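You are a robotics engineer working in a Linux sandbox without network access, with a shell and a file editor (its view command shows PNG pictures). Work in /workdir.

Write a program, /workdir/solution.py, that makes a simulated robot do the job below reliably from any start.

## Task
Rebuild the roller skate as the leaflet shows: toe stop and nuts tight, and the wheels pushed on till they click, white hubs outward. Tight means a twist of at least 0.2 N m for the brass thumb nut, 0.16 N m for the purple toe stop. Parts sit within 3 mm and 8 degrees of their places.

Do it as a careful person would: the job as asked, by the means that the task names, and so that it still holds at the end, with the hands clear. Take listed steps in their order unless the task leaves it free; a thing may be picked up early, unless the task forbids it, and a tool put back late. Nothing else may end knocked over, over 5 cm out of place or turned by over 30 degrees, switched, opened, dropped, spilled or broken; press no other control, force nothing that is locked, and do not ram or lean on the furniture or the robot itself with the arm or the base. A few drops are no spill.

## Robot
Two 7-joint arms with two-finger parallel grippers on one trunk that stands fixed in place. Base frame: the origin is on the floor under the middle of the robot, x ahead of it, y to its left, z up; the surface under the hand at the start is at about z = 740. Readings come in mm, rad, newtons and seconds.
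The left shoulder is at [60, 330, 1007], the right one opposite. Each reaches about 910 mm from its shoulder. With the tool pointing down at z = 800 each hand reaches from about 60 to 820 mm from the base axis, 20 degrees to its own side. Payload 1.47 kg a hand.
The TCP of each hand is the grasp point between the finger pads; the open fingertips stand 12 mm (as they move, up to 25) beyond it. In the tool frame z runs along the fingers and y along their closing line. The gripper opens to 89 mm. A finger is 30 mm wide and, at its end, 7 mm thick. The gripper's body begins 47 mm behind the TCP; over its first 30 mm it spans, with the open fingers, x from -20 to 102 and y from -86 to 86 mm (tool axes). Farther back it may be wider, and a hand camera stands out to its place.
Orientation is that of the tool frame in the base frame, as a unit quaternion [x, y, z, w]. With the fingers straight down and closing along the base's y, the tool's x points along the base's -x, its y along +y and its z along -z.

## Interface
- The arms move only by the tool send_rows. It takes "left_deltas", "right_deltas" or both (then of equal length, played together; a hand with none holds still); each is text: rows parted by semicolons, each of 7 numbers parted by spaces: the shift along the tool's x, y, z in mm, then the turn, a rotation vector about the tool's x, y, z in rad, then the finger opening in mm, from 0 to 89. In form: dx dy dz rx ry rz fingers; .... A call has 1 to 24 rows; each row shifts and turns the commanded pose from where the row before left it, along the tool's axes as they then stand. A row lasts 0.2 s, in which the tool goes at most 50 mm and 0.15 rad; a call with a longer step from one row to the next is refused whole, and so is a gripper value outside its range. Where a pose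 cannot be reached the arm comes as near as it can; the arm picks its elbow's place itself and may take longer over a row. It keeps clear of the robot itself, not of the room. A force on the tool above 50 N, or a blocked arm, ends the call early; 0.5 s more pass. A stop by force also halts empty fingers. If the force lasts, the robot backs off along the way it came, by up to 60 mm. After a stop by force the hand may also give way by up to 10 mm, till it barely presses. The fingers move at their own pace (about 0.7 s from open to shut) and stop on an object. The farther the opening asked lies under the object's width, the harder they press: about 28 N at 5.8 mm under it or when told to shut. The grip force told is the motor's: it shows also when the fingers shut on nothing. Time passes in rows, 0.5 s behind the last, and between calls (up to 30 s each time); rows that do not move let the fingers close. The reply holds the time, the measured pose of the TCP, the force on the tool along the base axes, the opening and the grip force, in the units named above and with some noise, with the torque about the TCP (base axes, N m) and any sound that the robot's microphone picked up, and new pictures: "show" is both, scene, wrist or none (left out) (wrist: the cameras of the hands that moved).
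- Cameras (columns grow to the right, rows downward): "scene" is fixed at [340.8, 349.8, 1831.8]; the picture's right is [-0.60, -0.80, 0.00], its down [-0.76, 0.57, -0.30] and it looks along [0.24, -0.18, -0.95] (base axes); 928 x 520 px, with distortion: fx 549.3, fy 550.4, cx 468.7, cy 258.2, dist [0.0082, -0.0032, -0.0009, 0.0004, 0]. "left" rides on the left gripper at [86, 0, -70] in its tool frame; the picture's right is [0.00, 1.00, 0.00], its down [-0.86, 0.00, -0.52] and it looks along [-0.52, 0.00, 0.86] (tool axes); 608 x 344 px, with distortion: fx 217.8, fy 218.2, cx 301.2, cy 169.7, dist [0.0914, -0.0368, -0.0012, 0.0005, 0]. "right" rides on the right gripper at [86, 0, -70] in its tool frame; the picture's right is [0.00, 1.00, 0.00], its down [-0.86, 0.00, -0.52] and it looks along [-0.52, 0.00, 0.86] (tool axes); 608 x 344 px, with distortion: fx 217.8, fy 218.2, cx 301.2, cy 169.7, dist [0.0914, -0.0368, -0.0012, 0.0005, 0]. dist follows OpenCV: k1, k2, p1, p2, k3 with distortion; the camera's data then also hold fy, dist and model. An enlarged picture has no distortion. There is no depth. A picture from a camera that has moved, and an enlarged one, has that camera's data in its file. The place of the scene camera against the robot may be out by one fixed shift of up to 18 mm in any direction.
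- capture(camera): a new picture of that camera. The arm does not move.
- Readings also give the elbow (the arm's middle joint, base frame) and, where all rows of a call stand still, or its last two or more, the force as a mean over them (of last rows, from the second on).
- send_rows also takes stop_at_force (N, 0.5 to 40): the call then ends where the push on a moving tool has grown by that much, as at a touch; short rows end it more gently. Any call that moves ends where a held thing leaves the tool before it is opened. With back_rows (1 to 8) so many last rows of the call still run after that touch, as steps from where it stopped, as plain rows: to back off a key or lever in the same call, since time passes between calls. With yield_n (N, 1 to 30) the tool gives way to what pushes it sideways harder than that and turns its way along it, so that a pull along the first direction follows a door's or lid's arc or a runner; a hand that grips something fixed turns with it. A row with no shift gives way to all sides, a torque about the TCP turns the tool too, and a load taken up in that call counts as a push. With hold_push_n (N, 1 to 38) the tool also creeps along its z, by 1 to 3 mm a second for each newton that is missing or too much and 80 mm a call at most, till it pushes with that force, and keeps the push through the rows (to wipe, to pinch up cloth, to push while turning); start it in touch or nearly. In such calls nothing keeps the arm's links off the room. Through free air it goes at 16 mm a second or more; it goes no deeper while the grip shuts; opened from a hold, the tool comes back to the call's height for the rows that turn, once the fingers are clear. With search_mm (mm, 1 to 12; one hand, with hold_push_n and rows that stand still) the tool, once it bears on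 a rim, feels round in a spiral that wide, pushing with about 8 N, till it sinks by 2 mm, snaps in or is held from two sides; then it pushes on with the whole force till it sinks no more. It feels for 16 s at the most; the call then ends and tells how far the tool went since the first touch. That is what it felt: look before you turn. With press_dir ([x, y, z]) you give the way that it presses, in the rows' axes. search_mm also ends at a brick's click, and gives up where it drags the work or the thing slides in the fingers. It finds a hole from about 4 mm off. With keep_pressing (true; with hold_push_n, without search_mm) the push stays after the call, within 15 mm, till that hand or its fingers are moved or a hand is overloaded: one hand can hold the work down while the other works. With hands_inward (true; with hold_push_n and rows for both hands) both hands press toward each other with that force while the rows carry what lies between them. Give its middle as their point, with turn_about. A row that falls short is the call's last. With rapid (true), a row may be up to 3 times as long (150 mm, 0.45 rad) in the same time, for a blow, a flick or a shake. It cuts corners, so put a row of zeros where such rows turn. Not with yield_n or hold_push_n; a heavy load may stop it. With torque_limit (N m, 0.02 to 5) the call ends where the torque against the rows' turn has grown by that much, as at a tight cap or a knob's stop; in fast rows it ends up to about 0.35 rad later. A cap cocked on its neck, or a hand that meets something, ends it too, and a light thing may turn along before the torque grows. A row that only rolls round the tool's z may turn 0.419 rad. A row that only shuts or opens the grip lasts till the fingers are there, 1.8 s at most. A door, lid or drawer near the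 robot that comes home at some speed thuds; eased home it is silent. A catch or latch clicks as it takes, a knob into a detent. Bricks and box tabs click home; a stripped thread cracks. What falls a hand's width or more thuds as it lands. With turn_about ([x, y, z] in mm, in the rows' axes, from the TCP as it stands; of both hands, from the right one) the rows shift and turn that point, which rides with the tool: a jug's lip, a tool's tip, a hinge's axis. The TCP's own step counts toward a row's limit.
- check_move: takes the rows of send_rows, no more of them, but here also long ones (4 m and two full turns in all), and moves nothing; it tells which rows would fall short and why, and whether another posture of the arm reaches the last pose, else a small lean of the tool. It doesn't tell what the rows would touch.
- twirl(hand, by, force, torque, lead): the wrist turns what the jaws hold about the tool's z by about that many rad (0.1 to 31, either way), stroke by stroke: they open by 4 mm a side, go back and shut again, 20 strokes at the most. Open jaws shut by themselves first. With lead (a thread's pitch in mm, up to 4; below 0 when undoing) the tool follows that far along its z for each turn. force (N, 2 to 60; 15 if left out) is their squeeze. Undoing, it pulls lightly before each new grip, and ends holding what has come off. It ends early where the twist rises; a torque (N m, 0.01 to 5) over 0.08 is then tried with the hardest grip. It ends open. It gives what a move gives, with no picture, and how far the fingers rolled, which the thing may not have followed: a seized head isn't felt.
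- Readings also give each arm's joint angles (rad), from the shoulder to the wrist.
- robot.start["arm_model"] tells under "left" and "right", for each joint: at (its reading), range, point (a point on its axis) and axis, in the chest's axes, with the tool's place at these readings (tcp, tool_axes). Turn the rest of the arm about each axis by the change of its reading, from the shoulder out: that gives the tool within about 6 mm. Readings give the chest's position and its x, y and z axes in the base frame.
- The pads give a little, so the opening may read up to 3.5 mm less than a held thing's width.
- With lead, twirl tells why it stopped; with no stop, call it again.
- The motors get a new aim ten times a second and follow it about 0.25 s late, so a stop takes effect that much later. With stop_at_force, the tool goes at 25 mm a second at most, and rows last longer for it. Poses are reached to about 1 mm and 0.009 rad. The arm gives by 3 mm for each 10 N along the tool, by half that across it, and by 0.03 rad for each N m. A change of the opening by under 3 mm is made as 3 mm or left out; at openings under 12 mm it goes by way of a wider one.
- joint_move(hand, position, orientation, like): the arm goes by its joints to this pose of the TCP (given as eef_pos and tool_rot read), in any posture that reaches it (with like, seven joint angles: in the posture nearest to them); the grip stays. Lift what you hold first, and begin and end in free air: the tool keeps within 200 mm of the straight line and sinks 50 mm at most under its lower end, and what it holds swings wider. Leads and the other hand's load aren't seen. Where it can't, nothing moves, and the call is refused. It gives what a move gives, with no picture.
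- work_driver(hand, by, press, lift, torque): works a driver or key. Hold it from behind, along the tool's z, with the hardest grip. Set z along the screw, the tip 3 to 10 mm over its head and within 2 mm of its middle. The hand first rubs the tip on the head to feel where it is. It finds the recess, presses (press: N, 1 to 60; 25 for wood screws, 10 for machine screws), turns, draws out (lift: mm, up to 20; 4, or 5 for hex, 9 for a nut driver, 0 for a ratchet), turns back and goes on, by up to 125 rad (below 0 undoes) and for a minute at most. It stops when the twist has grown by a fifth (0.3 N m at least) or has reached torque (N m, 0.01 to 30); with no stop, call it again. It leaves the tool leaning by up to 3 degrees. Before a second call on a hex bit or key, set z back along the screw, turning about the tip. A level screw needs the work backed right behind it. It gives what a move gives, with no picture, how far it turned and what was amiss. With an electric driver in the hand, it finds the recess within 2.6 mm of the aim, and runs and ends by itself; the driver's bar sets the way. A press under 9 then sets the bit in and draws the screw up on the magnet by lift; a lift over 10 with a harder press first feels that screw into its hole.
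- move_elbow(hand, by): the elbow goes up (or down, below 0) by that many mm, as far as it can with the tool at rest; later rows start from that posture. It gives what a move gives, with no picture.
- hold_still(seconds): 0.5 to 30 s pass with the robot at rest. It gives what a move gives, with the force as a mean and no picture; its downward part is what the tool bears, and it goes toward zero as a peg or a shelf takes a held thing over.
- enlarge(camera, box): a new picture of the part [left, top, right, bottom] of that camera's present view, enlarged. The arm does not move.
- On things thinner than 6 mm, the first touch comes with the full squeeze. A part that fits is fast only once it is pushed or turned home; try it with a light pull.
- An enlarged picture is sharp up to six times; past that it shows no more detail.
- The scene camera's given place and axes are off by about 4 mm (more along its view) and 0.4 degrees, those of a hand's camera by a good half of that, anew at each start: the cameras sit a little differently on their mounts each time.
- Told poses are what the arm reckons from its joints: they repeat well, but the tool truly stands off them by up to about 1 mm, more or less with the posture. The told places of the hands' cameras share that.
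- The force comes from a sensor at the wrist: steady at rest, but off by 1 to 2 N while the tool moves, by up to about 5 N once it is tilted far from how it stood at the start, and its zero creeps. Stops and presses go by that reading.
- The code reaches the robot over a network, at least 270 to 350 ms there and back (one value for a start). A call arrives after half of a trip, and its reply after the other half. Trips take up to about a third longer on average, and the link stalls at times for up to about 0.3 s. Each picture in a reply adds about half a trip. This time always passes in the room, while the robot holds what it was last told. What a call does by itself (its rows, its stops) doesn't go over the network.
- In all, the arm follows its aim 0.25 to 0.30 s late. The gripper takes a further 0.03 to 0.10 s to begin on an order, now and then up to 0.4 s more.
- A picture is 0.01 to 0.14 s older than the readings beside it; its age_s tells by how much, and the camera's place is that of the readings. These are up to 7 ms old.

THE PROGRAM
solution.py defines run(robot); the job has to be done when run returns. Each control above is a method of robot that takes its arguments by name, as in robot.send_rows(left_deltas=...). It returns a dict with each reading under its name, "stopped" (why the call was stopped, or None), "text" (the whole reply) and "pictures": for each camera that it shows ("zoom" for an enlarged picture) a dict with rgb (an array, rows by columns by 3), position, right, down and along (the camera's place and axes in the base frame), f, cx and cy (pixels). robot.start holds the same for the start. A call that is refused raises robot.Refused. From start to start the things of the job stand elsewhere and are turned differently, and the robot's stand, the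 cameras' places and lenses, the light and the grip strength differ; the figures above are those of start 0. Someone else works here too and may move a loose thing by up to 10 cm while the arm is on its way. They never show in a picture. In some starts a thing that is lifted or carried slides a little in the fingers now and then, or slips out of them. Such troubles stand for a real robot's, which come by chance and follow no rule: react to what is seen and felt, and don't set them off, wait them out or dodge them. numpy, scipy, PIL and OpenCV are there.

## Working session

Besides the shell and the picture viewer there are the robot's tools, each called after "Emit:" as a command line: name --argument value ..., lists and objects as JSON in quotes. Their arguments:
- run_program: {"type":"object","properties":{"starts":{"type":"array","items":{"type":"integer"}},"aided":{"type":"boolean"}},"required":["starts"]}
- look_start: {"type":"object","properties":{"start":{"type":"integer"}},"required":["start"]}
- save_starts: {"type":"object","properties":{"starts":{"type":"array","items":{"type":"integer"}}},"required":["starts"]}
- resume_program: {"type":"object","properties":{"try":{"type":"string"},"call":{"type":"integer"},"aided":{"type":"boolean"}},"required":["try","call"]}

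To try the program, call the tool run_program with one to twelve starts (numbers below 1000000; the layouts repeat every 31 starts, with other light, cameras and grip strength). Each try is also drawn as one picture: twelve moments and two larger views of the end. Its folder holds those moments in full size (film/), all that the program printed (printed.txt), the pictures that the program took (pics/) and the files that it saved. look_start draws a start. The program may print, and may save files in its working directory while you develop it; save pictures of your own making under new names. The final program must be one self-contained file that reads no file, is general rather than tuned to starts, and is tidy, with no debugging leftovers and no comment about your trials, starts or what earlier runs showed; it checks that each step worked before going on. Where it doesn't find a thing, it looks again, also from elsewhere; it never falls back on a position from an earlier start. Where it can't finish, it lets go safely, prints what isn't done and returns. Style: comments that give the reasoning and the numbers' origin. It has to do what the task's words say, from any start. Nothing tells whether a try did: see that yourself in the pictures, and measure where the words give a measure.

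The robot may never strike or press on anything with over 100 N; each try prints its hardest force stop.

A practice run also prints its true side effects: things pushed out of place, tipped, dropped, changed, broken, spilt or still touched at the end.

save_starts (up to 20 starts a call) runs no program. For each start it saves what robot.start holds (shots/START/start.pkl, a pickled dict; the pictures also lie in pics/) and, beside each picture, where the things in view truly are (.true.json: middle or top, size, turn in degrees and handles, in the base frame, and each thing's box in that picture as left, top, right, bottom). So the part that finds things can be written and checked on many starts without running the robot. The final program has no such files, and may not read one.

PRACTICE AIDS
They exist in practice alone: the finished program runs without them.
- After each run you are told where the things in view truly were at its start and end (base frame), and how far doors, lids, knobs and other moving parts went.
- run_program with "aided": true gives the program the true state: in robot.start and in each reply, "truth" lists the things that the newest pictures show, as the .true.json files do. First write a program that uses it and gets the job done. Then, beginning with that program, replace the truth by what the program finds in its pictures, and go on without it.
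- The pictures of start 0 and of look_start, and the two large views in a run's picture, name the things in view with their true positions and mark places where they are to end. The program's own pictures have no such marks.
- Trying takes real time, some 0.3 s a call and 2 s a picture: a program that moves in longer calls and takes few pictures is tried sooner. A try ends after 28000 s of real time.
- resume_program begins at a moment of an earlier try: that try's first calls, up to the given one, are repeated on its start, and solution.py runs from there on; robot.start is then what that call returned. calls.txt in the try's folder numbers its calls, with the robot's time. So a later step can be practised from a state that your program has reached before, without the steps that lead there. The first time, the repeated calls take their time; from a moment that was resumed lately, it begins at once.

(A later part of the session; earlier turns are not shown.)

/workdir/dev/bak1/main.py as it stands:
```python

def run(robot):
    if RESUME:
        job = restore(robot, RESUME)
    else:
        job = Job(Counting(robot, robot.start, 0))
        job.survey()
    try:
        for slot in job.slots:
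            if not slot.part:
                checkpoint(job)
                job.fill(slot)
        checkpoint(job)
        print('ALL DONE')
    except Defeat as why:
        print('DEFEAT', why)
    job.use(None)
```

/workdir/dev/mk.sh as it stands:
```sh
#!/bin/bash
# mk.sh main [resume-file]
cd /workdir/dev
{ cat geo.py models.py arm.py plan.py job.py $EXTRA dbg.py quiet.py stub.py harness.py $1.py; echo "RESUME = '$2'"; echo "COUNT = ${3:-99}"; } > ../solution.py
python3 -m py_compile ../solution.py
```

```bash
cd /workdir/dev; sed -n 1,400p job.py
```

```text
# ---------------------------------------------------------------- the bench

class Bench:
    """What stands where on the table, and how the arms get about over it."""

    def __init__(self, robot):
        self.robot = robot
        self.arms = [Arm(robot, 'left'), Arm(robot, 'right')]
        self.busy = None        # the arm that is over the work
        self.skate = None       # its pose
        self.boards = []        # their poses
        self.fixtures = [box((-2000, 2000), (-2000, 2000), (0, TABLE_Z))]
        self.parts = []

    def over_pins(self):
        return self.skate[2, 3] + KINGPIN_TOP

    def top_under(self, point):
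        on_board = any(s.distance(np.r_[point[:2], TABLE_Z + 1]) < 0 for s in self.fixtures)
        return TABLE_Z + BOARD_THICKNESS * on_board

    def assembly(self):
        """The solids of the skate and of the parts on it."""
        return SKATE.placed(self.skate) + [s for part in self.parts if part.slot for s in part.solids()]

    def solids(self):
        """The solids of all things whose places are known."""
        return self.fixtures + SKATE.placed(self.skate) + [s for p in self.parts if p.T is not None for s in p.solids()]

    def high(self):
        """A height of the TCP from which a joint move, which may sink 50 mm, clears the kingpins."""
        return self.over_pins() + 85

    def raised(self, T, points):
        """The pose T, lifted if need be till these points of its frame clear the kingpins."""
        return shifted(T, max(self.over_pins() + 18 - apply(T, points)[:, 2].min(), 0) * Z)

    def way_out(self, kind, T):
        """The shifts that take a part at T out from under the skate, till it can go straight up. Mostly it can."""
        x, _, z = apply(inverse(self.skate), T[:3, 3])
        away = (T[:3, 3] - apply(self.skate, (np.clip(x, -88, 100), 0, 0))) * (1, 1, 0)  # from the sole's middle line
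        if z > -50 or np.linalg.norm(away) > 110 + kind.radius:
            return [0 * Z]
        column = apply(T, kind.skin[::3]) + np.arange(25, 230, 12)[:, None, None] * Z
        for aside in range(0, 121, 12):
            if min(solid.distance(column + aside * unit(away)).min() for solid in self.assembly()) > 20:
                break
        return [0 * Z] + [25 * Z, 25 * Z + aside * unit(away)] * (aside > 0)  # 25 mm lift it over the boards' pegs

    def rise(self, arm):
        """Straight up, and at the end a little inward, for reach."""
        inward = unit((arm.chain.shoulder - arm.aim[:3, 3]) * (1, 1, 0))
        for slanted in (45, 400):  # slanted all the way if the arm is stretched already
            up = self.high() - arm.aim[2, 3]
            straight = shifted(arm.aim, max(up - slanted, 0) * Z)
            if up < 3 or not arm.move(straight, shifted(straight, min(up, slanted) * (Z + 0.6 * inward)), rest=False):
                return

    def park(self, arm, aside=45):
        """Out of the other arm's way: as high as at the start, and some degrees to its own side of the skate."""
        azimuth = bearing(self.skate[:3, 3] - arm.chain.shoulder) + math.copysign(rad(aside), arm.chain.shoulder[1])
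        at = arm.chain.shoulder + 420 * spin(azimuth * Z)[:, 0]
        arm.swing(pose((at[0], at[1], TABLE_Z + 370), tilted(azimuth, 0.5)))

    def use(self, arm):
        """Lifts the arm that worked last, and parks it if it is the other one's turn."""
        if self.busy:
            self.rise(self.busy)
            if self.busy is not arm:
                self.park(self.busy)
        self.busy = arm

    def overlook(self, point):
        """Brings the nearer hand's camera high above the point, leaning so as to look past the fingers."""
        arm = min(self.arms, key=lambda a: np.linalg.norm(point - a.chain.shoulder))
        self.use(arm)
        way = (point - arm.chain.shoulder) * (1, 1, 0)
        R = tilted(bearing(way), 0.45)
        at = arm.chain.shoulder + unit(way) * min(np.linalg.norm(way), 700) - R @ arm.mount[:3, 3]
        arm.swing(pose((at[0], at[1], self.high()), R))
        if arm.opening < OPEN:
            arm.fingers(OPEN)
        return arm

    # ------------------------------------------------------------ finding the kit

    def survey(self):
        """Finds boards and toe stop roughly by their colours, then measures everything from close above."""
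        views = [View(picture) for picture in self.robot.start['pictures'].values()]
        spots = [spot for view in views for spot in spot_boards(view)]
        for aside in (45, 25, 60):  # the arms hide things, so all three cameras look again with the arms elsewhere
            self.skate = self.between(spots)
            for arm in self.arms:
                self.park(arm, aside)
            views += [View(self.robot.capture(camera=name)['pictures'][name]) for name in ('scene', 'left', 'right')]
            spots += [spot for view in views[-3:] for spot in spot_boards(view)]
            if {side for _, _, side in spots} == {-1, 1}:
                break
        for arm in self.arms:
            arm.find_camera()
        self.skate = self.between(spots)
        self.find_skate()
        for side in (1, -1):
            self.find_board([T for _, T, s in sorted(spots, key=lambda spot: -spot[0]) if s == side], side)
        purple = [p for view in views for p in blobs(view, 'purple', TABLE_Z + 20, 600, 2500)]
        toe_stop = Part(TOE_STOP, pose(min(purple, key=lambda p: np.linalg.norm(p - self.skate[:3, 3]),
                                           default=self.skate[:3, 3])))
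        self.parts.append(toe_stop)
        self.hunt(toe_stop)

    def between(self, spots):
        """Where to look for the skate first: between the boards, or else a board's length beside the one."""
        best = {side: T for _, T, side in sorted(spots, key=lambda spot: spot[0])}
        points = [apply(T, (0, -300 * side * (len(best) == 1), 0)) for side, T in best.items()]
        points = points or [arm.T[:3, 3] + 300 * X for arm in self.arms]
        return pose(np.r_[np.mean(points, 0)[:2], TABLE_Z + PLATE_HEIGHT])

    def find_skate(self):
        likeliest = self.skate[:3, 3]
        across = np.cross(Z, unit(likeliest * (1, 1, 0)))
        for aside in (0, 120, -120, 240, -240):
            point = likeliest + aside * across
            arm = self.overlook(point)
            guesses = [pose(point, spin(yaw * Z)) for yaw in np.radians(np.arange(0, 360, 4))]
            _, T = recognise(SKATE, guesses, [arm.look()], 140, (4, 4, 3, 0.002, 0.002, 0.05))
            views = [arm.look(around(apply(T, (x, 0, 25)), 75)) for x in (-65, 55)]
            score, T = best_fit(SKATE, [shifted(T, h * Z) for h in (-3, 0, 3)], views, (3, 3, 3, 0.002, 0.002, 0.02))
            print('skate', round(score, 2), T[:3, 3], deg(T)); [save_fit('skate', v, [(SKATE, T)], f'{score:.2f}') for v in views]  #D
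            if score > 0.45:
                self.skate = T
                return
        raise Defeat('the skate is not to be seen')

    def find_board(self, spots, side):
        """Fits a board with all that is on it; a part that is not where it should be shows when it is taken."""
        parts, board = board_layout(side)
        whole = Shape(board.solids + [s for kind, T in parts for s in kind.shape.placed(T)])
        for spot in spots[:4]:
            # From beyond the wheels the camera sees their hubs as well.
            arm = self.overlook(apply(spot, (-55, side * 60, 0)))
            view = arm.look(apply(spot, [(x, side * y, 0) for x in (-175, 65) for y in (-170, 180)]))
            guesses = [turned(spot, yaw * Z, spot[:3, 3]) for yaw in np.radians(np.arange(-10, 11, 1.5))]
            score, T = recognise(whole, guesses, [view], 40, (4, 4, 0.3, FIXED, FIXED, 0.03))
            print('board', side, round(score, 2), T[:3, 3], deg(T)); save_fit('board', view, [(whole, T)], f'{score:.2f}')  #D
            if score > 0.35:
                self.boards.append(T)
                self.fixtures += board.placed(T)
                self.parts += [Part(kind, white_side_out(view, T @ P) if kind is WHEEL else T @ P) for kind, P in parts]
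                return
        raise Defeat('a board of parts is not to be seen')

    def hunt(self, part, on_pin=()):
        """Finds a loose part however it lies: on the table, on the skate, or in one of the poses `on_pin`."""
        part.T, near, level = None, part.last[:3, 3], TABLE_Z + BOARD_THICKNESS + 5
        # These looks overlap, and see behind the skate for each other.
        points = [np.r_[apply(self.skate, (x, y, 0))[:2], level]
                  for x in (-170, 20, 210) for y in range(-640, 641, 183)]
        points += [np.r_[near[:2], level], self.skate[:3, 3]]
        points.sort(key=lambda point: np.linalg.norm((point - near) * (1, 1, 0.3)))
        score, T = 0.0, None
        for found in (found for point in points for found in self.sightings(part.kind, point, on_pin)):
            score, T = max((score, T), found, key=first)
            if score > 0.48:  # other things imitate a part up to about 0.4
                break
        if score < 0.35:
            raise Defeat(f'a {part.kind.name} is not to be found')
        # A ring's faces are alike. The nut's only look so: it is taken to lie as it was last, till its thread tells.
        up = part.last[:3, 2] if part.kind is NUT else T[:3, 2] if part.kind.two_sided else Z
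        part.T = part.last = T if T[:3, 2] @ up >= 0 else T @ OVER

    def sightings(self, kind, point, on_pin):
        """What may be a stray part of this kind round the point, as (support, pose), the likeliest first."""
        arm, on_skate = self.overlook(point), point[2] > TABLE_Z + 50
        wide, stand = arm.look(around(point, 150)), arm.aim
        known = [s for part in self.parts if part.T is not None and not part.slot for s in part.solids()]
        strange = strangeness(wide, kind, point, self.boards, known + ([] if on_skate else self.assembly()))
        like = [part.T[:3, 3] for part in self.parts if part.kind is kind and part.T is not None]
        if on_skate:  # steel on steel has no tint of its own, so all of the plate is searched
            places = [(list(on_pin), 8)] + [(kind.lies(apply(self.skate, (x, 0, -2))), 50) for x in (-80, 0, 80)]
        else:
            places = [(kind.lies(np.r_[spot[:2], self.top_under(spot)]), 10 + kind.radius / 2)
                      for spot in suspects(wide, strange, kind, point)]
        print('  wide', kind.name, point, [(p[0][0][:3, 3].round()).tolist() for p in places if p[0]]); save_fit('wide ' + kind.name, wide, [])  #D

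        def stray(T):
            if kind is WASHER and abs(T[2, 2]) < 0.4:  # any two lines would pass for a washer on its edge
                return False
            uv = wide.project(apply(T, 0.85 * kind.skin + 0.15 * kind.middle))
            columns, rows = uv[wide.inside(uv)].astype(int).T
            return strange[rows, columns].sum() > 0.2 * len(uv) and all(np.linalg.norm(T[:3, 3] - p) > 12 for p in like)
        for lies, reach in (place for place in places if place[0]):
            view = arm.look(around(apply(lies[0], kind.middle), kind.radius + reach + 8))
            _, T = recognise(kind.shape, lies, [view], reach, LEANING, 3, stray)
            if T is None:
                continue
            score, T = recognise(kind.shape, [T] + kind.tumbles(T), [view], 10, LEANING)
            print('  stray', round(score, 2), T[:3, 3], T[2, :3]); save_fit('stray ' + kind.name, view, [(kind.shape, T)], f'{score:.2f}')  #D
            if score > 0.33:
                score, T = self.measure(kind, T, view, lies)
                room = min(solid.distance(apply(T, kind.skin)).min() for solid in self.solids())
                print('  room', round(room, 1), stray(T))  #D
                if stray(T) and abs(room) < 6:  # a real part neither floats nor sinks into things
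                    yield score, T
                arm.move(stand)

    def measure(self, kind, T, view, lies):
        """A second look from 150 mm aside gives a part's height, and tells if it is level like one of the `lies`."""
        arm, middle, screens = self.busy, apply(T, kind.middle), self.assembly()
        over, inward = np.r_[middle[:2], view.eye[2]], unit((arm.chain.shoulder - middle) * (1, 1, 0))

        def merit(way):
            """Best along a level hole, to see a wheel's hub; rather inward; and with nothing in between."""
            other = arm.view_from(shifted(arm.aim, over + 150 * way - view.eye))
            hidden = np.any([s.hides(other.eye, apply(T, kind.skin)) for s in screens + other.screens], 0).mean()
            apart = min(np.linalg.norm(other.eye - view.eye) / 50, 3)
            return abs(way @ T[:3, 2]) + 0.5 * way @ inward - 4 * hidden + apart
        arm.move(shifted(arm.aim, over + 150 * max((turn[:3, 0] for turn in TURNS), key=merit) - view.eye))
        views = [view, arm.look(around(middle, kind.radius + 20))]
        along = (middle - view.eye) / (middle[2] - view.eye[2])
        _, T = best_fit(kind.shape, [shifted(T, h * along) for h in range(-15, 36, 5)], views, LEANING, pull=12)
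        leaning = recognise(kind.shape, [T] + kind.tumbles(T), views, 8, LEANING)
        middle = apply(leaning[1], kind.middle)
        level = (3, 3, 3) + (0.1 if kind is TRUCK else 0.005,) * 2 + (0.1,)
        score, T = recognise(kind.shape, [shifted(L, middle - apply(L, kind.middle)) for L in lies], views, 8, level)
        print('  two looks', round(score, 2), T[:3, 3], T[2, :3], 'leaning', round(leaning[0], 2), leaning[1][:3, 3], leaning[1][2, :3])  #D
        leans = leaning[0] > score + 0.05
        score, T = leaning if leans else (score, T)
        lowest = min(apply(T, kind.skin), key=lambda point: point[2])
        air = lowest[2] - self.top_under(lowest if leans else middle)
        print('  air', round(air, 1))  #D
        if -6 < air < (0 if leans else 3):  # it rests on a top, whose height is known better
            T = shifted(T, -air * along)
        [save_fit('stray2 ' + kind.name, v, [(kind.shape, T)], f'{score:.2f}') for v in views]  #D
        if kind is WHEEL:
            T = white_side_out(max(views, key=lambda v: abs(unit(v.eye - middle) @ T[:3, 2])), T)
        return score, T


# ---------------------------------------------------------------- the job

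Plan = collections.namedtuple('Plan', 'cost arm grip pick place arc')


class Job(Bench):
    def __init__(self, robot):
        super().__init__(robot)
        self.slots = leaflet()
        self.held, self.grip = None, None  # the part in the busy hand, and its grip as last measured
        self.failed = []        # the plans that went wrong for the present slot
        self.drags = []         # from where, and which way, parts have been dragged
        self.flaws = []         # what is amiss with parts that are fitted

    # ------------------------------------------------------------ planning

    def seat(self, slot):
        """The pose of a part that sits in the slot."""
        if slot.host is None:
            return self.skate @ slot.T
        return (slot.host.part.T if slot.host.part else self.seat(slot.host)) @ slot.T

    def planner(self, arm, up_to=None):
        """A planner among all that is known; the slots `up_to` this one count as filled."""
        solids = self.solids()
        for slot in self.slots[:self.slots.index(up_to) + 1] if up_to else ():
            solids += [] if slot.part else slot.kind.shape.placed(self.seat(slot))
        return Planner(arm, solids, self.skate[:3, 0])

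    def picks(self, arm, part, grips):
        """For each grip, the cost of taking the part so and the part's pose that goes with it."""
        sides = [part.T] if part.kind.two_sided or part.T[2, 2] > 0.8 else [part.T, part.T @ OVER]
        stands = [side @ turn for side in sides for turn in turns_of(part.kind)]
        *way, out = self.way_out(part.kind, part.T)
        way += [out + h * Z for h in np.linspace(0, self.over_pins() + 50 - part.T[2, 3] - out[2], 7)]
        return [(grip.cost + cost + 2 * sum(plan.arm is arm and plan.grip is grip for plan in self.failed), stands[k])
                for grip, (cost, k) in zip(grips, self.planner(arm).best(part.kind, stands, grips, SPREAD, way))]

    def places(self, arm, slot, grips):
        """For each grip, the cost of fitting the part so, its turn in the slot, and the arc of a screwing stroke."""
        kind, seat, planner, turns = slot.kind, self.seat(slot), self.planner(arm, slot), turns_of(slot.kind)
        if kind in THREADS:
            up = THREADS[kind].length * Z
            found = planner.widest([shifted(seat @ turn, up) for turn in turns], grips, [-up])
            return [(cost, turns[k], arc) for cost, k, arc in found]
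        way = [h * seat[:3, 2] for h in np.linspace(0, slot.entry + 15, 3)]
        if kind is WHEEL:
            way += [way[-1] + h * Z for h in (30, 65)]
        found = planner.best(kind, [seat @ turn for turn in turns], grips, LET_GO, way)
        return [(cost, turns[k], 0.0) for cost, k in found]

    def choose(self, slot, grips):
        """The part for this slot and its plan, such that the like parts still suit the like slots."""
        parts = [p for p in self.parts if p.kind is slot.kind and not p.slot]
        slots = [s for s in self.slots if s.kind is slot.kind and not s.part]
        picks = {arm: [self.picks(arm, part, grips) for part in parts] for arm in self.arms}
        places = {arm: [self.places(arm, s, grips) for s in slots] for arm in self.arms}
        plans = [[min((Plan(pick[0] + place[0], arm, grip, pick[1], *place[1:]) for arm in self.arms
                       for grip, pick, place in zip(grips, picks[arm][i], places[arm][j])),
                      key=first) for j in range(len(slots))] for i in range(len(parts))]
        costs = np.minimum([[plan.cost for plan in row] for row in plans], 1e3)
        costs[:, 0] *= 1.01  # between equals the present slot gets the easier part
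        costs[:, 0] -= [1e4 * (part.T[2, 3] > TABLE_Z + 100) for part in parts]  # one lying on the skate goes first
        i = linear_sum_assignment(costs.T)[1][0]
        return parts[i], plans[i][0]

    def rest(self, arm, grip, slot):
        """Where to lay down a part held so, as (cost, its pose): as upright as can be, near the arm that fits it."""
        kind, planner = slot.kind, self.planner(arm)
        slot.fitter = slot.fitter or min(self.arms, key=lambda a: min(map(first, self.places(a, slot, GRIPS[kind]))))
        spots = [(0, apply(board, (-48, y, 0))) for board in self.boards for y in (-70, 70)]  # a free strip
        spots.append((3, apply(self.skate, (-200, 0, TABLE_Z - self.skate[2, 3]))))  # in easy reach, but near the edge
        shoulder = slot.fitter.chain.shoulder
        rests = [(cost + awkwardness(up) + drop / 3 + 2 * (np.linalg.norm(spot - shoulder) / 550) ** 4,
                  kind.lying(up, spot + drop * Z, yaw)) for up in ups_within_reach(grip)[:4] for cost, spot in spots
                 for drop in (2, 9) for yaw in np.radians(np.arange(0, 360, 30))]
        # What is let go on its rim had better roll along the table than toward its edge.
        rests = [(cost + 6 * abs(T[:3, 2] @ self.skate[:3, 1]), T) for cost, T in rests
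                 if planner.room_for(apply(T, kind.skin)) > 1 and len(self.way_out(kind, T)) == 1]
        if not rests:
            return np.inf, None
        costs, stands = zip(*rests)
        cost, k = planner.best(kind, stands, [grip], LET_GO, [h * Z for h in np.linspace(0, 200, 5)], costs)[0]
        return cost, stands[k]

    def meeting(self, giver, taker, kind, held):
        """How the other hand can take over a part that is `held` so, as (cost, its grip, the part's pose then)."""
        solids = finger_solids(held.width) + finger_solids(held.width + LET_GO) + HAND_BODY
        by_giver = Planner(taker, [s.moved(held.T) for s in solids], np.zeros(3))
        hand, limbs = hand_points(kind.width, kind.width + SPREAD), np.full((2, 3), 1e3)
        # It comes onto the part's top, and from well opposite the first hand.
        grips = [grip._replace(T=turn @ grip.T) for grip in MORE_GRIPS[kind] for turn in turns_of(kind)[::9]]
        grips = [(grip.cost + 3 * (1 + grip.T[:3, 2] @ held.T[:3, 2])
                  + by_giver.crowding(grip.T, limbs, hand, np.outer((0, -30, -70, -130), grip.T[:3, 2])), grip)
                 for grip in grips if grip.T[2, 2] < -0.75 and grip.T[:3, 2] @ held.T[:3, 2] < -0.2]
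        # It is passed over the table, in line with the kit, where the farther arm has the shortest way.
        spots = sorted(apply(self.skate, [(-60, y, 0) for y in range(-480, 481, 80)]),
                       key=lambda spot: max(np.linalg.norm(spot - arm.chain.shoulder) for arm in self.arms))[:3]
        across, best = frame(taker.chain.shoulder - giver.chain.shoulder), (np.inf, None, None)
        for own, grip in sorted(grips, key=first)[:4]:
            hands = [(giver, held.T), (taker, grip.T)]
            hands += [(arm, T @ pose(-130 * Z)) for arm, T in hands]
            points = np.concatenate([apply(T, hand[0][::9]) for _, T in hands])
            line_up = frame(held.T[:3, 2] - grip.T[:3, 2]).T  # the line from wrist to wrist lies about across the robot
            poses = np.array([self.raised(pose(spot, spin(yaw * Z) @ across @ turn[:3, :3] @ line_up), points)
                              for spot in spots for yaw in (-0.5, 0, 0.5) for turn in TURNS])
            costs = own + sum(self.planner(arm).strain(poses @ T)[0] for arm, T in hands) / 2
            costs += (poses[:, 2, 3] - self.over_pins()) / 60  # the lower, the less harm if it falls
            best = min(best, (costs.min(), grip, poses[costs.argmin()]), key=first)
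        return best

    # ------------------------------------------------------------ taking and carrying

    def take(self, part, plan):
        """Looks at the part from close above, where it may have been moved from just now, and grips it."""
        arm, kind, width = plan.arm, part.kind, plan.grip.width
        outline, tips = apply(plan.pick, kind.skin), skin(finger_solids(width), 30)

        def way_in(tool, room):
            """From where the fingertips are `room` over the part and over the tallest one, a wheel on a board."""
            back = [shifted(tool, drawn_back(kind, tool) + shift) for shift in self.way_out(kind, plan.pick)[::-1]]
            up = max(TABLE_Z + 68, outline[:, 2].max()) + room - apply(back[0], tips)[:, 2].min()
            return shifted(back[0], max(up, 0) * Z), *back, tool
        self.use(arm)
        part.T, above = None, way_in(plan.pick @ plan.grip.T, 10)[0]
        arm.swing(shifted(above, max(self.high() - above[2, 3], 0) * Z))
        arm.opening = width + SPREAD
        arm.move(above)
        view = arm.look(np.concatenate([outline + 10 * d for d in (X, -X, Y, -Y)]))
        guesses = [T for _, T in search(kind.shape, plan.pick, view, 12, count=2)]
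        yaw = 0.05 if abs(plan.pick[2, 2]) < 0.9 or kind is TRUCK else FIXED
        score, T = best_fit(kind.shape, guesses, [view], (3, 3, 1.5, FIXED, FIXED, yaw))
        print('  pick', kind.name, round(score, 2), T is not None and (T[:3, 3], T[:3, 3] - plan.pick[:3, 3], deg(T @ inverse(plan.pick)))); save_fit('pick ' + kind.name, view, [(kind.shape, T)] if score else [], f'{score:.2f}')  #D
        self.failed.append(plan)  # should it come to another attempt, that prefers another grip
        if score < 0.35:
            raise Trouble(f'the {kind.name} is not where it was')
        # One picture tells the distance less well than the known height does.
        T = shifted(T, (T[:3, 3] - view.eye) * (plan.pick[2, 3] - T[2, 3]) / (T[2, 3] - view.eye[2]))
        tool = T @ plan.grip.T
        if arm.move(*way_in(tool, 0), stop_at_force=5) and np.linalg.norm(arm.T[:3, 3] - tool[:3, 3]) > 2.5:
            raise Trouble(f'the fingers met something over the {kind.name}')
        usual = any(grip is plan.grip for grip in GRIPS[kind])
        if not usual and apply(tool, tips)[:, 2].min() < self.top_under(tool[:3, 3]) + 6:
            # To hold what lies this low, the tips must brush the top. They grow as they shut.
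            arm.press(-Z, 3)
            arm.move(shifted(arm.aim, (fingertip(width) - fingertip(arm.gap) + 0.3) * Z))
        arm.fingers(0)
        self.held, self.grip = part, plan.grip._replace(T=inverse(T) @ arm.T)
        if abs(arm.gap + 1 - width) > 3:
            gap = arm.gap
            self.release(SPREAD)
            raise Trouble(f'the fingers closed to {gap} mm on the {kind.name}')

    def release(self, room=LET_GO):
        arm, kind, self.held = self.busy, self.held.kind, None
        arm.fingers(self.grip.width + room)
        if drawn_back(kind, arm.aim).any():
            arm.move(shifted(arm.aim, drawn_back(kind, arm.aim)), step=11)

    def check_hold(self):
```

```bash
cd /workdir/dev; sed -n 400,820p job.py; cat run.py main.py
```

```text
    def check_hold(self):
        part = self.held
        part.last = self.busy.T @ inverse(self.grip.T)
        if self.busy.gap < 0.6 * self.grip.width - 1:
            self.held = None
            raise Trouble(f'the {part.kind.name} slipped out of the fingers')

    def carry(self, goal):
        """Takes the tool straight up, over the kingpins, and down to the goal."""
        arm = self.busy
        hand = skin(finger_solids(self.grip.width) + HAND_BODY, 30)
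        load = np.r_[apply(inverse(self.grip.T), self.held.kind.skin), hand]
        out = [shifted(arm.aim, shift) for shift in self.way_out(self.held.kind, arm.T @ inverse(self.grip.T))]
        start, end = self.raised(out[-1], load), self.raised(goal, load)
        # On the way it takes the turns that the joints pass, so that the last joint never runs into its stop.
        turns = arm.chain.forward(np.linspace(arm.joints, arm.chain.solve(end[None])[0][0], 5))[0][:, :3, :3]
        way = [self.raised(pose(p, R), load) for p, R in zip(np.linspace(start[:3, 3], end[:3, 3], 5), turns)][1:-1]
        stopped = arm.move(shifted(arm.aim, 5 * Z), shifted(arm.aim, 18 * Z), *out[1:], start, *way, end, goal)
        self.check_hold()
        if stopped == OUT_OF_REACH:  # the arm has wound itself up on the way, and a joint move unwinds it
            self.rise(arm)
            arm.swing(shifted(end, max(self.high() - end[2, 3], 0) * Z))
            stopped = arm.move(goal)
            self.check_hold()
        if stopped:
            raise Trouble(f'the way with the {self.held.kind.name} ended early: {stopped}')

    def lay_down(self, slot):
        cost, rest = self.rest(self.busy, self.grip, slot)
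        if cost == np.inf:
            raise Defeat(f'there is no place to put the {self.held.kind.name} down')
        print('  lay down', self.busy.name, round(cost, 2), rest[:3, 3], rest[2, :3])  #D
        self.carry(shifted(rest, 25 * Z) @ self.grip.T)
        self.busy.move(rest @ self.grip.T, stop_at_force=4)
        self.held.last = rest
        self.release()

    def hand_over(self, grip, meeting):
        """Holds the part out over the table, where the other hand takes it by this grip."""
        giver, kind = self.busy, self.held.kind
        taker = next(arm for arm in self.arms if arm is not giver)
        self.carry(meeting @ self.grip.T)
        T = self.measure_held(giver.look(apply(giver.T @ inverse(self.grip.T), 1.4 * kind.skin - 0.4 * kind.middle)))
        ready = T @ grip.T @ pose(-130 * Z)
        taker.fingers(grip.width + SPREAD)
        taker.swing(shifted(ready, 70 * Z))
        taker.move(ready)
        if not taker.move(T @ grip.T, stop_at_force=5):
            taker.fingers(0)
        print('  handed', taker.gap, taker.force, giver.force, (inverse(T @ grip.T) @ taker.T)[:3, 3])  #D
        if abs(taker.gap + 1 - grip.width) < 3:
            giver.fingers(self.grip.width + LET_GO)
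            idle, self.busy, self.grip = giver, taker, grip._replace(T=self.grip.T @ inverse(giver.T) @ taker.T)
        else:
            taker.fingers(grip.width + SPREAD)
            idle = taker
        idle.move(idle.aim @ pose(-40 * Z), step=11, rest=False)
        idle.move(idle.aim @ pose(-90 * Z), shifted(idle.aim @ pose(-90 * Z), 70 * Z))
        self.park(idle)
        self.check_hold()

    def drag(self, part, grips):
        """For a part that none of the grips can get at: the shut fingers bear on it and draw it to where one can."""
        kind, T, options = part.kind, part.T, []
        body = apply(T, kind.skin)
        top = body[body[:, 2] > body[:, 2].max() - 1.5].mean(0)
        stands = [shifted(turn, top + 3 * Z) for turn in TURNS]
        for way in (length * turn[:3, 0] for turn in TURNS[::3] for length in (35, 70)):
            part.T = shifted(T, way)
            then = min(30, *(cost for arm in self.arms for cost, _ in self.picks(arm, part, grips)))
            then += 40 * sum(np.linalg.norm(at - top) < 10 and to @ unit(way) > 0.8 for at, to in self.drags)  # in vain
            part.T = None
            for arm in self.arms:
                planner = self.planner(arm)
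                blocked = sum(planner.room_for(body + 3 * Z + share * way) < 0.5 for share in (0.3, 0.6, 1))
                shifts = [0 * way, way / 2] + [way + h * Z for h in range(0, 201, 50)]
                found = planner.best(WASHER, stands, FINGERTIPS, 6, shifts)
                options += [(then + 20 * blocked + cost + grip.cost, arm, stands[k] @ grip.T, way)
                            for grip, (cost, k) in zip(FINGERTIPS, found)]
        cost, arm, tool, way = min(options, key=first)
        if cost == np.inf:
            raise Defeat(f'a {kind.name} lies where the fingers cannot get at it')
        print('== turn: drag', kind.name, arm.name, round(cost, 1), top, way, tool[:3, 2])  #D
        self.use(arm)
        arm.fingers(0)
        arm.swing(shifted(tool, way + max(self.high() - tool[2, 3], 0) * Z))
        arm.move(shifted(tool, way + 6 * Z))  # it comes in by the way that it leaves
        arm.move(shifted(tool, 6 * Z), step=11)
        arm.press(-Z, 7)
        arm.move(shifted(arm.aim, way), step=3, hold_push_n=4, press_dir=(-arm.T[2, :3]).tolist())
        arm.aim, part.last = arm.T, shifted(T, way)
        self.drags.append((top, unit(way)))

    def turn_over(self, part, slot):
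        """For a part that lies so that no grip suits its slot: lays it down in a handier way, by one hand or by both.

        If the second hand can fit it at once, it keeps it, and the plan for that is returned.
        """
        kind, options = part.kind, []
        grips = MORE_GRIPS[kind] + ODD_GRIPS[kind]
        for arm, other in (self.arms, self.arms[::-1]):
            picks = zip(grips, self.picks(arm, part, grips))
            plans = sorted((Plan(cost, arm, grip, T, None, 0.0) for grip, (cost, T) in picks if cost < np.inf),
                           key=first)
            for plan in sorted(plans, key=lambda plan: plan.cost + awkwardness(ups_within_reach(plan.grip)[0]))[:6]:
                options.append((plan.cost + self.rest(arm, plan.grip, slot)[0], plan, None, None))
            meetings = ((*self.meeting(arm, other, kind, plan.grip), plan) for plan in plans[:20])
            for cost, grip, meeting, plan in itertools.islice((m for m in meetings if m[0] < np.inf), 4):
                options.append((plan.cost + cost + self.rest(other, grip, slot)[0], plan, (grip, meeting), None))
                more, *place = self.places(other, slot, [grip])[0]
                then = Plan(more, other, grip, None, *place)  # fitting it at once saves another pick
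                options.append((plan.cost + cost + more - 4, plan, (grip, meeting), then))
        cost, plan, passing, then = min(options, key=first, default=(np.inf, None, None, None))
        if cost == np.inf:
            return self.drag(part, grips)
        print(f'== turn over {kind.name}: {plan.arm.name} cost {cost:.2f} w {plan.grip.width} z {(plan.pick @ plan.grip.T)[:3, 2]}', passing[1][:3, 3] if passing else '', 'fit' if then else '')  #D
        self.take(part, plan)
        if passing:
            self.hand_over(*passing)
        if then and self.busy is then.arm:
            return then
        return self.lay_down(slot)

    # ------------------------------------------------------------ fitting

    def sight_pose(self, slot, turn):
        """The tool's pose with the part just off the pin, and shifted aside till the camera sees the pin's end."""
        seat, grip = self.seat(slot), self.grip.T
        near = shifted(seat @ turn, (slot.entry + 12) * seat[:3, 2])
        rim = apply(seat, slot.pin_end + circle(np.zeros(3), np.eye(3), 7, 3)[0])
        forward = unit(np.cross((near @ grip)[:3, 1], seat[:3, 2]))
        for aside in range(0, 61, 3):
            for angle in (0, 0.5, -0.5, 1, -1, 1.57, -1.57, math.pi):
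                T = shifted(near, aside * spin(angle * seat[:3, 2]) @ forward)
                view = self.busy.view_from(T @ grip)
                if not any(s.hides(view.eye, rim).any() for s in slot.kind.shape.placed(T) + view.screens):
                    return T @ grip
        return near @ grip

    def measure_held(self, view):
        """Mostly a part sits as it was gripped. If it has slid, then between the pads and round their middle."""
        arm, kind = self.busy, self.held.kind
        guess, (_, closing, along) = arm.T @ inverse(self.grip.T), arm.T[:3, :3].T
        guesses = [guess] + [T for _, T in search(kind.shape, guess, view, 8, across=view.axes[2])]
        score, T = best_fit(kind.shape, guesses, [view], (1.5, 1.5, 0.15, 0.004, 0.004, 0.004), axes=view.axes.T)
        pads = arm.T[:3, 3] + (fingertip(arm.gap) - 8) * along
        guesses = [shifted(turned(guess, tilt * closing, pads), -sag * Z)
                   for tilt in np.arange(-0.4, 0.41, 0.1) for sag in (0, 6)]
        roll = 0.15 if kind is TRUCK else 0.03
        if kind is TRUCK:  # its tube can roll as well
            guesses = [turned(G, a * G[:3, 1], apply(G, AXLE)) for G in guesses for a in (-0.25, 0, 0.25)]
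        slid = recognise(kind.shape, guesses, [view], 10, (4, 0.5, 4, roll, 0.15, roll), across=view.axes[2],
                         axes=arm.T[:3, :3], pull=14)
        print('  held', round(score, 2), (inverse(guess) @ T)[:3, 3], deg(inverse(guess) @ T), 'slid', round(slid[0], 2), (inverse(guess) @ slid[1])[:3, 3], deg(inverse(guess) @ slid[1]))  #D
        if slid[0] > score + 0.1:  # the extra freedom alone gains up to 0.05, a tilt of 5 degrees 0.14 or more
            score, T = slid
        if score < 0.25:
            save_fit('unseen ' + kind.name, view, [(kind.shape, T)])  #D
            raise Trouble(f'the {kind.name} is not to be made out in the hand')
        self.grip = self.grip._replace(T=inverse(T) @ arm.T)
        return T

    def sight(self, slot):
        """Measures the held part and its pin in one picture, so that the errors of arm and camera cancel."""
        arm, kind, seat = self.busy, slot.kind, self.seat(slot)
        shape, host = (TRUCK.shape, slot.host.part.T) if slot.host else (SKATE, self.skate)
        points = [apply(arm.T @ inverse(self.grip.T), kind.skin) + 7 * d for d in (X, -X, Y, -Y)]
        points += [around(apply(seat, slot.pin_end), 16)] + [around(host[:3, 3], 18)] * (kind is WHEEL)
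        view = arm.look(np.concatenate(points))
        T = self.measure_held(view)
        screens = kind.shape.placed(T) + [s for p in self.parts if p.slot not in (None, slot.host) for s in p.solids()]
        guesses = [host] + [G for _, G in search(shape, host, view, 7, screens, view.axes[2])]
        host_score, host = best_fit(shape, guesses, [view], (2, 2, 1.5, 0.002, 0.002, 0.01), screens)
        seat = host @ slot.T if host_score > 0.3 else seat
        pin_score, pin = best_fit(slot.pin, [seat], [view], (0.7, 0.7, 0.1, FIXED, FIXED, FIXED), screens,
                                  pull=6, axes=seat[:3, :3])
        print('  host', round(host_score, 2), seat[:3, 3] - self.seat(slot)[:3, 3], 'pin', round(pin_score, 2), pin[:3, 3] - seat[:3, 3]); save_fit('sight ' + slot.name, view, [(kind.shape, T), (shape, host, screens), (slot.pin, pin, screens)], f'{host_score:.2f} {pin_score:.2f}')  #D
        return pin if pin_score > 0.3 else seat

    def slide_on(self, slot, turn):
        """Slides the held part along its pin till it bears on its seat or thread; returns the seat as sighted."""
        arm = self.busy
        self.carry(self.sight_pose(slot, turn))
        for _ in range(3):
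            seat = self.sight(slot) @ turn
            held, out = inverse(self.grip.T), seat[:3, 2]
            stopped = arm.move(*[shifted(seat, (slot.entry + h) * out) @ self.grip.T for h in (9, 3)], step=8)
            self.check_hold()
            if stopped:
                break
            # Heights are measured to about 1.5 mm. A thread begins at the pin's end; a wheel gets stiff near its seat.
            enough = slot.entry + 1.5 if slot.kind in THREADS else 7 if slot.kind is WHEEL else 2.5
            short = np.inf
            if slot.kind not in THREADS:
                short = (inverse(seat) @ arm.press(-out, int(slot.entry / 3) + 6) @ held)[2, 3]
                print('  pressed', round(short, 2), (inverse(seat) @ arm.T @ held)[:3, 3])  #D
                self.check_hold()
            if short > enough:  # it is caught on a rim, or has to be centred on its thread: feel round
                short = (inverse(seat) @ arm.press(-out, 2, search_mm=3) @ held)[2, 3]
                print('  felt', round(short, 2), (inverse(seat) @ arm.T @ held)[:3, 3])  #D
                self.check_hold()
            if slot.kind in THREADS and short <= enough:
                return shifted(seat, ((arm.T @ held)[:3, 3] - seat[:3, 3]) * (1, 1, 0))  # feel is finer than sight
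            # A ring that sticks well down its pin is canted by the fingers, and will drop once they let go.
            will_drop = slot.kind in (WASHER, ORANGE, BLUE) and short < slot.entry - 6
            if will_drop or short <= enough:
                return seat
            arm.move(shifted(arm.aim, (slot.entry + 12 - short) * out), self.sight_pose(slot, turn), step=8)
            self.check_hold()
        raise Trouble(f'the {slot.kind.name} does not go onto its pin')

    def twist(self, axis, readings=1):
        """The torque that the hand bears about an upright line: a mean, for one reading has 0.02 N m of noise."""
        arm, found = self.busy, []
        for k in range(readings):
            if k:
                arm.send([np.zeros(6)])
            found.append(arm.torque[2] + np.cross(arm.T[:3, 3] - axis, arm.force)[2] / 1000)
        return np.mean(found)

    def tighten(self, kind, axis):
        """Grips a snug part and turns it in small steps, 0.4 rad at most; returns the highest twist, and the angle.

        The robot's own torque stop springs back, so the twist is read at rest. The reading's zero shifts with the
        arm's posture, by up to 0.3 N m a rad, so that is read with open fingers before and after.
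        """
        arm, step = self.busy, 0.05
        felt, free = [self.twist(axis, 4)], arm.force
        arm.fingers(0)
        self.check_hold()
        while len(felt) <= 8 and max(felt) - felt[0] < THREADS[kind].twist + 0.14:  # the pads slip at 0.35 N m or more
            arm.move(shifted(turned(arm.aim, -step * Z, axis), 0.2 * (arm.force - free)))  # it gives way sideways
            felt.append(self.twist(axis, 2))
            print('   step', len(felt) - 1, round(felt[-1] - felt[0], 3), arm.force - free, arm.gap)  #D
        arm.fingers(kind.width + LET_GO)
        zeros = np.linspace(felt[0], self.twist(axis, 4), len(felt))
        print('  tightened', round(max(felt - zeros), 3), 'drift', round(zeros[-1] - zeros[0], 3), len(felt) - 1)  #D
        return max(felt - zeros), step * (len(felt) - 1)

    def feel_top(self, kind):
        """The height of the top of a part between the open fingers, as the shut fingertips feel it."""
        arm = self.busy
        arm.move(shifted(arm.aim, (kind.height + 2) * Z), step=11)
        arm.fingers(0)
        top = apply(arm.press(-Z, 8), skin(finger_solids(0), 30))[:, 2].min()
        arm.move(shifted(arm.aim, 4 * Z))
        arm.fingers(kind.width + LET_GO)
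        return top

    def screw(self, slot, plan, seat):
        """Clockwise strokes about the pin: quick ones till the part is snug, then slow ones to the twist."""
        arm, kind, axis = plan.arm, slot.kind, seat[:3, 3]
        tight, pitch, height = THREADS[kind]
        felt = (arm.T @ inverse(self.grip.T))[2, 3] - seat[2, 3]
        grip = shifted(self.grip.T, min(felt - height, 0) * Z)  # the first stroke must not lift it off the thread

        def turn(begin, end, step, press=0.0, **options):
            angles = np.linspace(begin, end, math.ceil(abs(end - begin) / step + 0.01) + 1)[1:]
            # The hand follows the thread down, as far as that goes.
            heights = np.maximum(height - pitch * np.maximum(angles - begin, 0) / (2 * math.pi), 0) - press
            return arm.move(*[shifted(turned(seat, -a * Z, axis), h * Z) @ grip for a, h in zip(angles, heights)],
                            turn=step + 0.01, **options)

        snug, start, limit, peaks = False, 0.0, 0.14, []
        for stroke in range(70):  # the shortest arc takes about 45
            if snug:
                peak, angle = self.tighten(kind, axis)
                snug, angle = peak > 0.08, start + angle
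                if snug:
                    peaks.append(peak)
                else:  # it was the reading's zero that had grown
                    limit += 0.06
                # A margin for the noise, unless several grips on other facets could do no better.
                if peak > tight + 0.07 or len(peaks) == 8:
                    break
            else:
                arm.fingers(0)
                self.check_hold()
                stopped = turn(0, plan.arc, 0.13 if height > pitch else 0.08, 1.0, torque_limit=limit)
                from_middle = (inverse(seat) @ arm.T @ inverse(grip))[:3, :3] @ spin(plan.arc / 2 * Z)
                angle, loaded = plan.arc / 2 - rotvec_of(from_middle)[2], self.twist(axis)
                print('  stroke', round(height, 2), bool(stopped), round(math.degrees(angle)), (inverse(seat) @ arm.T @ inverse(grip))[:3, 3], 'F', arm.force, arm.gap)  #D
                arm.fingers(kind.width + LET_GO)
                snug = stopped or loaded - self.twist(axis) > 0.1 or height < -pitch
            height -= pitch * angle / (2 * math.pi)
            start = 0.21 * (len(peaks) % 3) if snug else 0.0  # the nut has ten facets: a third of one further each time
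            grip = plan.grip.T
            turn(angle + 0.01, start, 0.28, rapid=True)
            if stroke == 0 or stroke % 7 == 0 and not snug:  # the fingers must stay on the nut and off its washer
                off = self.feel_top(kind) - kind.height / 2 - height - seat[2, 3]
                print('  top', round(off, 2))  #D
                if stroke == 0 and off < -6:  # a nut's thread takes from one side only; else it drops by 9 mm
                    part, self.held = self.held, None
                    part.T = part.last = self.seat(slot) @ OVER
                    raise Trouble(f'the {kind.name} has not taken the thread, so it must be upside down')
                if stroke == 0:  # sight may be 2 mm out
                    seat = shifted(seat, np.clip(off, -3, 3) * Z)
                else:           # the part may lag behind the fingers
                    height += off
                turn(start + 0.01, start, 0.28)
        return max(peaks, default=0.0) > tight + 0.02

    def push_home(self, out):
        """Pushes against `out` harder step by step till it clicks, giving way to what pushes back sideways."""
        arm = self.busy
        start, free, clicks = arm.T[:3, 3], arm.force, arm.clicks
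        for _ in range(24):
            push = arm.force @ out
            sideways = arm.force - push * out
            print('  push', round((start - arm.T[:3, 3]) @ out, 2), round(push, 1), sideways)  #D
            if arm.clicks > clicks or push > 43 or (start - arm.T[:3, 3]) @ out > 9:
                break
            # The arm gives 0.3 to 1 mm a newton, so a step stays under the robot's own stop at 50 N.
            step = min(4 if np.linalg.norm(sideways) < 4 else 2, 0.3 * (48 - push))
            arm.move(shifted(arm.aim, 0.45 * sideways - step * out))
        arm.move(arm.T)
        arm.ease(free)
        return arm.clicks > clicks

    def push_with_fingertips(self, slot):
        """For a wheel that is stiffer than the pads can hold (about 35 N): the shut fingers' corner on its hub."""
        seat, grips = self.seat(slot), GRIPS[WHEEL]
        _, arm, R = min(((cost + grip.cost, arm, (seat @ turn @ grip.T)[:3, :3]) for arm in self.arms
                         for grip, (cost, turn, _) in zip(grips, self.places(arm, slot, grips))), key=first)
        out = seat[:3, 2]
        ready = pose(apply(seat, (0, 0, WHEEL.height / 2 + 18)) - R @ (15, 0, fingertip(0)), R)
        self.use(arm)
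        arm.fingers(0)
        arm.swing(shifted(ready, (self.high() - ready[2, 3]) * Z))
        arm.move(ready)
        arm.press(-out, 12)
        clicked = self.push_home(out)
        arm.move(shifted(arm.aim, 15 * out))
        arm.fingers(WHEEL.width + LET_GO)
        return clicked

    def let_go(self, slot, seat):
        self.release()
        self.busy.move(shifted(self.busy.aim, (35 if slot.kind is WHEEL else 30) * seat[:3, 2]), step=11)

    def check_seated(self, slot, part, seat):
        """Sees in a picture that the part sits in its place."""
        kind = slot.kind
        view = self.busy.look(np.concatenate([apply(seat, kind.skin) + 5 * d for d in (X, -X, Y, -Y)]))
        screens = self.assembly()
        guesses = [seat] + [T for _, T in search(kind.shape, seat, view, 5, screens)]
        score, T = best_fit(kind.shape, guesses, [view], (2, 2, 2, 0.03, 0.03, 0.03), screens)
        print('  seated', round(score, 2), (inverse(seat) @ T)[:3, 3], deg(inverse(seat) @ T)); save_fit('seated ' + slot.name, view, [(kind.shape, T, screens)], f'{score:.2f}')  #D
        if not slot.fast and (score < 0.28 or np.linalg.norm(T[:3, 3] - seat[:3, 3]) > 5):
            raise Trouble(f'the {kind.name} is not on its pin')
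        # The two hands may disagree by 5 mm, so the model keeps to the skate's own measures. A truck has some play.
        seat = self.seat(slot)
        play = rotvec_of(T[:3, :3] @ seat[:3, :3].T) * Z * (kind is TRUCK)
        part.T, part.slot, slot.part = turned(seat, play, seat[:3, 3]), slot, part

    def attempt(self, slot):
        for part in self.parts:
            if part.T is None:
                self.hunt(part, [self.seat(slot) @ pose(out * Z) for out in np.linspace(0, slot.entry, 4)])
        part, plan = self.choose(slot, GRIPS[slot.kind])
        if plan.cost > 20:
            part, plan = self.choose(slot, MORE_GRIPS[slot.kind])
        if plan.cost < np.inf:
            print(f'== {slot.name}: {plan.arm.name} cost {plan.cost:.2f} from {part.T[:3, 3]} z {(plan.pick @ plan.grip.T)[:3, 2]} -> {(self.seat(slot) @ plan.place @ plan.grip.T)[:3, 2]} arc {math.degrees(plan.arc):.0f}')  #D
            self.take(part, plan)
        elif not (plan := self.turn_over(part, slot)):
            return
        seat = self.slide_on(slot, plan.place)
        if slot.kind in THREADS:
            slot.fast = self.screw(slot, plan, seat)
        elif slot.kind is WHEEL:
            slot.fast = self.push_home(seat[:3, 2])
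        self.let_go(slot, seat)
        if slot.kind is WHEEL and not slot.fast:
            slot.fast = self.push_with_fingertips(slot)
        self.check_seated(slot, part, seat)
        if not slot.fast and slot.kind in (*THREADS, WHEEL):
            self.flaws.append(f'{slot.name} not {"heard to click" if slot.kind is WHEEL else "felt to be tight"}')

    def fill(self, slot):
        self.failed = []
        for _ in range(12):
            try:
                if self.held:  # after a mishap
                    self.lay_down(slot)
                self.attempt(slot)
            except (Trouble, self.robot.Refused) as trouble:
                print(f'{slot.name}: {trouble}; trying again')
            if slot.part:
                return
        raise Defeat(f'the {slot.name} could not be fitted')

    def inspect(self):
        """A last look from either side: the wheels must still be there, and show their white hubs."""
        for side in (1, -1):
            arm = self.overlook(apply(self.skate, (20, side * 200, 0)))
            view = arm.look(around(apply(self.skate, (0, side * 50, 40)), 110))
            for slot in self.slots:
                if slot.kind is WHEEL and side * slot.part.T[:3, 2] @ self.skate[:3, 1] > 0:
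                    score, T = recognise(WHEEL.shape, [slot.part.T], [view], 6, (2, 2, 2, 0.03, 0.03, 0.03))
                    print('  inspect', slot.name, round(score, 2), (inverse(slot.part.T) @ T)[:3, 3]); save_fit('inspect', view, [(WHEEL.shape, T)], f'{score:.2f}')  #D
                    if score < 0.28 or white_side_out(view, T) is not T:
                        self.flaws.append(f'{slot.name} not seen with its white hub outward')

    def leave(self):
        """Puts down what is still held and takes the hands clear."""
        if self.held:
            with contextlib.suppress(Trouble, Defeat):
                self.lay_down(next(slot for slot in self.slots if not slot.part))
        if self.held:  # as a last resort, straight down till it touches
            self.busy.move(shifted(self.busy.aim, (TABLE_Z - self.busy.aim[2, 3]) * Z), stop_at_force=4)
            self.release()
        self.use(None)

    def undone(self):
        return self.flaws + [f'{slot.name} not fitted' for slot in self.slots if not slot.part]


def run(robot):
    job = Job(robot)
    try:
        job.survey()
        for slot in job.slots:
            job.fill(slot)
        job.inspect()
    except (Defeat, robot.Refused) as why:
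        print(f'Giving up: {why}.')
    finally:
        job.leave()
    print(f'Not done: {"; ".join(job.undone())}.' if job.undone() else 'Done: the skate is rebuilt.')

def run(robot):
    RESUME = find_checkpoint(robot)
    job = restore(robot, RESUME) if RESUME else Job(Counting(robot, robot.start, 0))
    try:
        if not RESUME:
            job.survey()
        for slot in job.slots:
            if not slot.part:
                checkpoint(job)
                job.fill(slot)
        checkpoint(job)
        job.inspect()
    except (Defeat, robot.Refused) as why:
        print('DEFEAT', why)
    finally:
        job.leave()
    print(f'Not done: {"; ".join(job.undone())}.' if job.undone() else 'Done: the skate is rebuilt.')
```

```bash
cd /workdir/dev; ./mk.sh main ""; cat harness.py | head -80; cat brief.sh; ls ../runs | tail -30
```

```text
HOLD = False
PROBE = False
STEPS, MORE = 8, 0.15
class Counting:
    def __init__(self, robot, start, n): self._r, self.start, self.n = robot, start, n
    def __getattr__(self, name):
        f = getattr(self._r, name)
        if name == 'Refused': return f
        def call(**kw):
            self.n += 1
            return f(**kw)
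        return call
KINDS = {k.name: k for k in (WASHER, ORANGE, BLUE, NUT, TOE_STOP, WHEEL, TRUCK)}
def checkpoint(job):
    st = dict(n=job.robot.n, start=job.robot.start, skate=job.skate, fixtures=[(s.T, s.half, s.is_round) for s in job.fixtures], boards=job.boards,
              parts=[(p.kind.name, p.T, job.slots.index(p.slot) if p.slot else None, p.last, p.last[:3, 3]) for p in job.parts],
              fast=[s.fast for s in job.slots], arms=[(a.aim, a.mount, a.opening) for a in job.arms], busy=job.arms.index(job.busy) if job.busy else None)
    pickle.dump(st, open(f'ck{job.robot.n}.pkl', 'wb')); print('CHECKPOINT', job.robot.n)
def restore(robot, file, live=True):
    st = pickle.load(open(file, 'rb'))
    job = Job(Counting(robot, st['start'], st['n']))
    job.skate = st['skate']
    if 'boards' not in st:
        stub_survey(job, 0); job.skate = st['skate']
        st['parts'] = [p + (q.home, q.near) for p, q in zip(st['parts'], job.parts)]; job.parts = []
    else:
        job.boards = st['boards']
        for T, side in zip(job.boards, (1, -1)): job.fixtures += board_layout(side)[1].placed(T)
    for name, T, k, home, near in st['parts']:
        p = Part(KINDS[name], home); job.parts.append(p); p.T, p.last = T, T if T is not None else pose(near)
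        if k is not None: p.slot = job.slots[k]; p.slot.part = p
    for s, f in zip(job.slots, st.get('fast', [bool(s.part) for s in job.slots])): s.fast = f
    for a, s in zip(job.arms, st['arms']):
        a.aim, a.mount, a.opening = s
        if live: a.send([np.zeros(6)])
    job.busy = None if st['busy'] is None else job.arms[st['busy']]
    return job
def find_checkpoint(robot):
    import glob
    if robot.start['time'] < 1: return ''
    best = []
    for f in glob.glob('/workdir/runs/*/ck*.pkl'):
        n = int(f.split('ck')[-1][:-4])
        try: lines = open(os.path.dirname(f) + '/calls.txt').read().splitlines()
        except OSError: continue
        t = [float(l.split()[1]) for l in lines if l.split()[0] == str(n)]
        if t and abs(t[0] - robot.start['time']) < 60:
            st = pickle.load(open(f, 'rb'))
            best.append((sum(np.linalg.norm(a[0][:3, 3] - robot.start[s + '_eef_pos']) for a, s in zip(st['arms'], ('left', 'right'))) + 0.1 * abs(t[0] - robot.start['time']), f))
    print('NOTE resuming', min(best))
    assert min(best)[0] < 8
    return min(best)[1]
#!/bin/bash
# brief.sh run : log without the per-call trace
grep -v -E '^[0-9]+\.[0-9] [lr] |^  push |^  hub' /workdir/runs/$1/log.txt | sed 's/array//g; s/  */ /g' | cut -c1-190
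046_start48
047_start32
047_start35
047_start38
047_start40
047_start43
047_start50
048_start43
049_start33
049_start34
049_start36
049_start37
049_start39
049_start49
050_start41
050_start81
051_start20
051_start21
051_start22
051_start23
051_start24
052_start20
052_start23
053_start20
053_start42
053_start44
053_start45
053_start46
053_start47
053_start54
```

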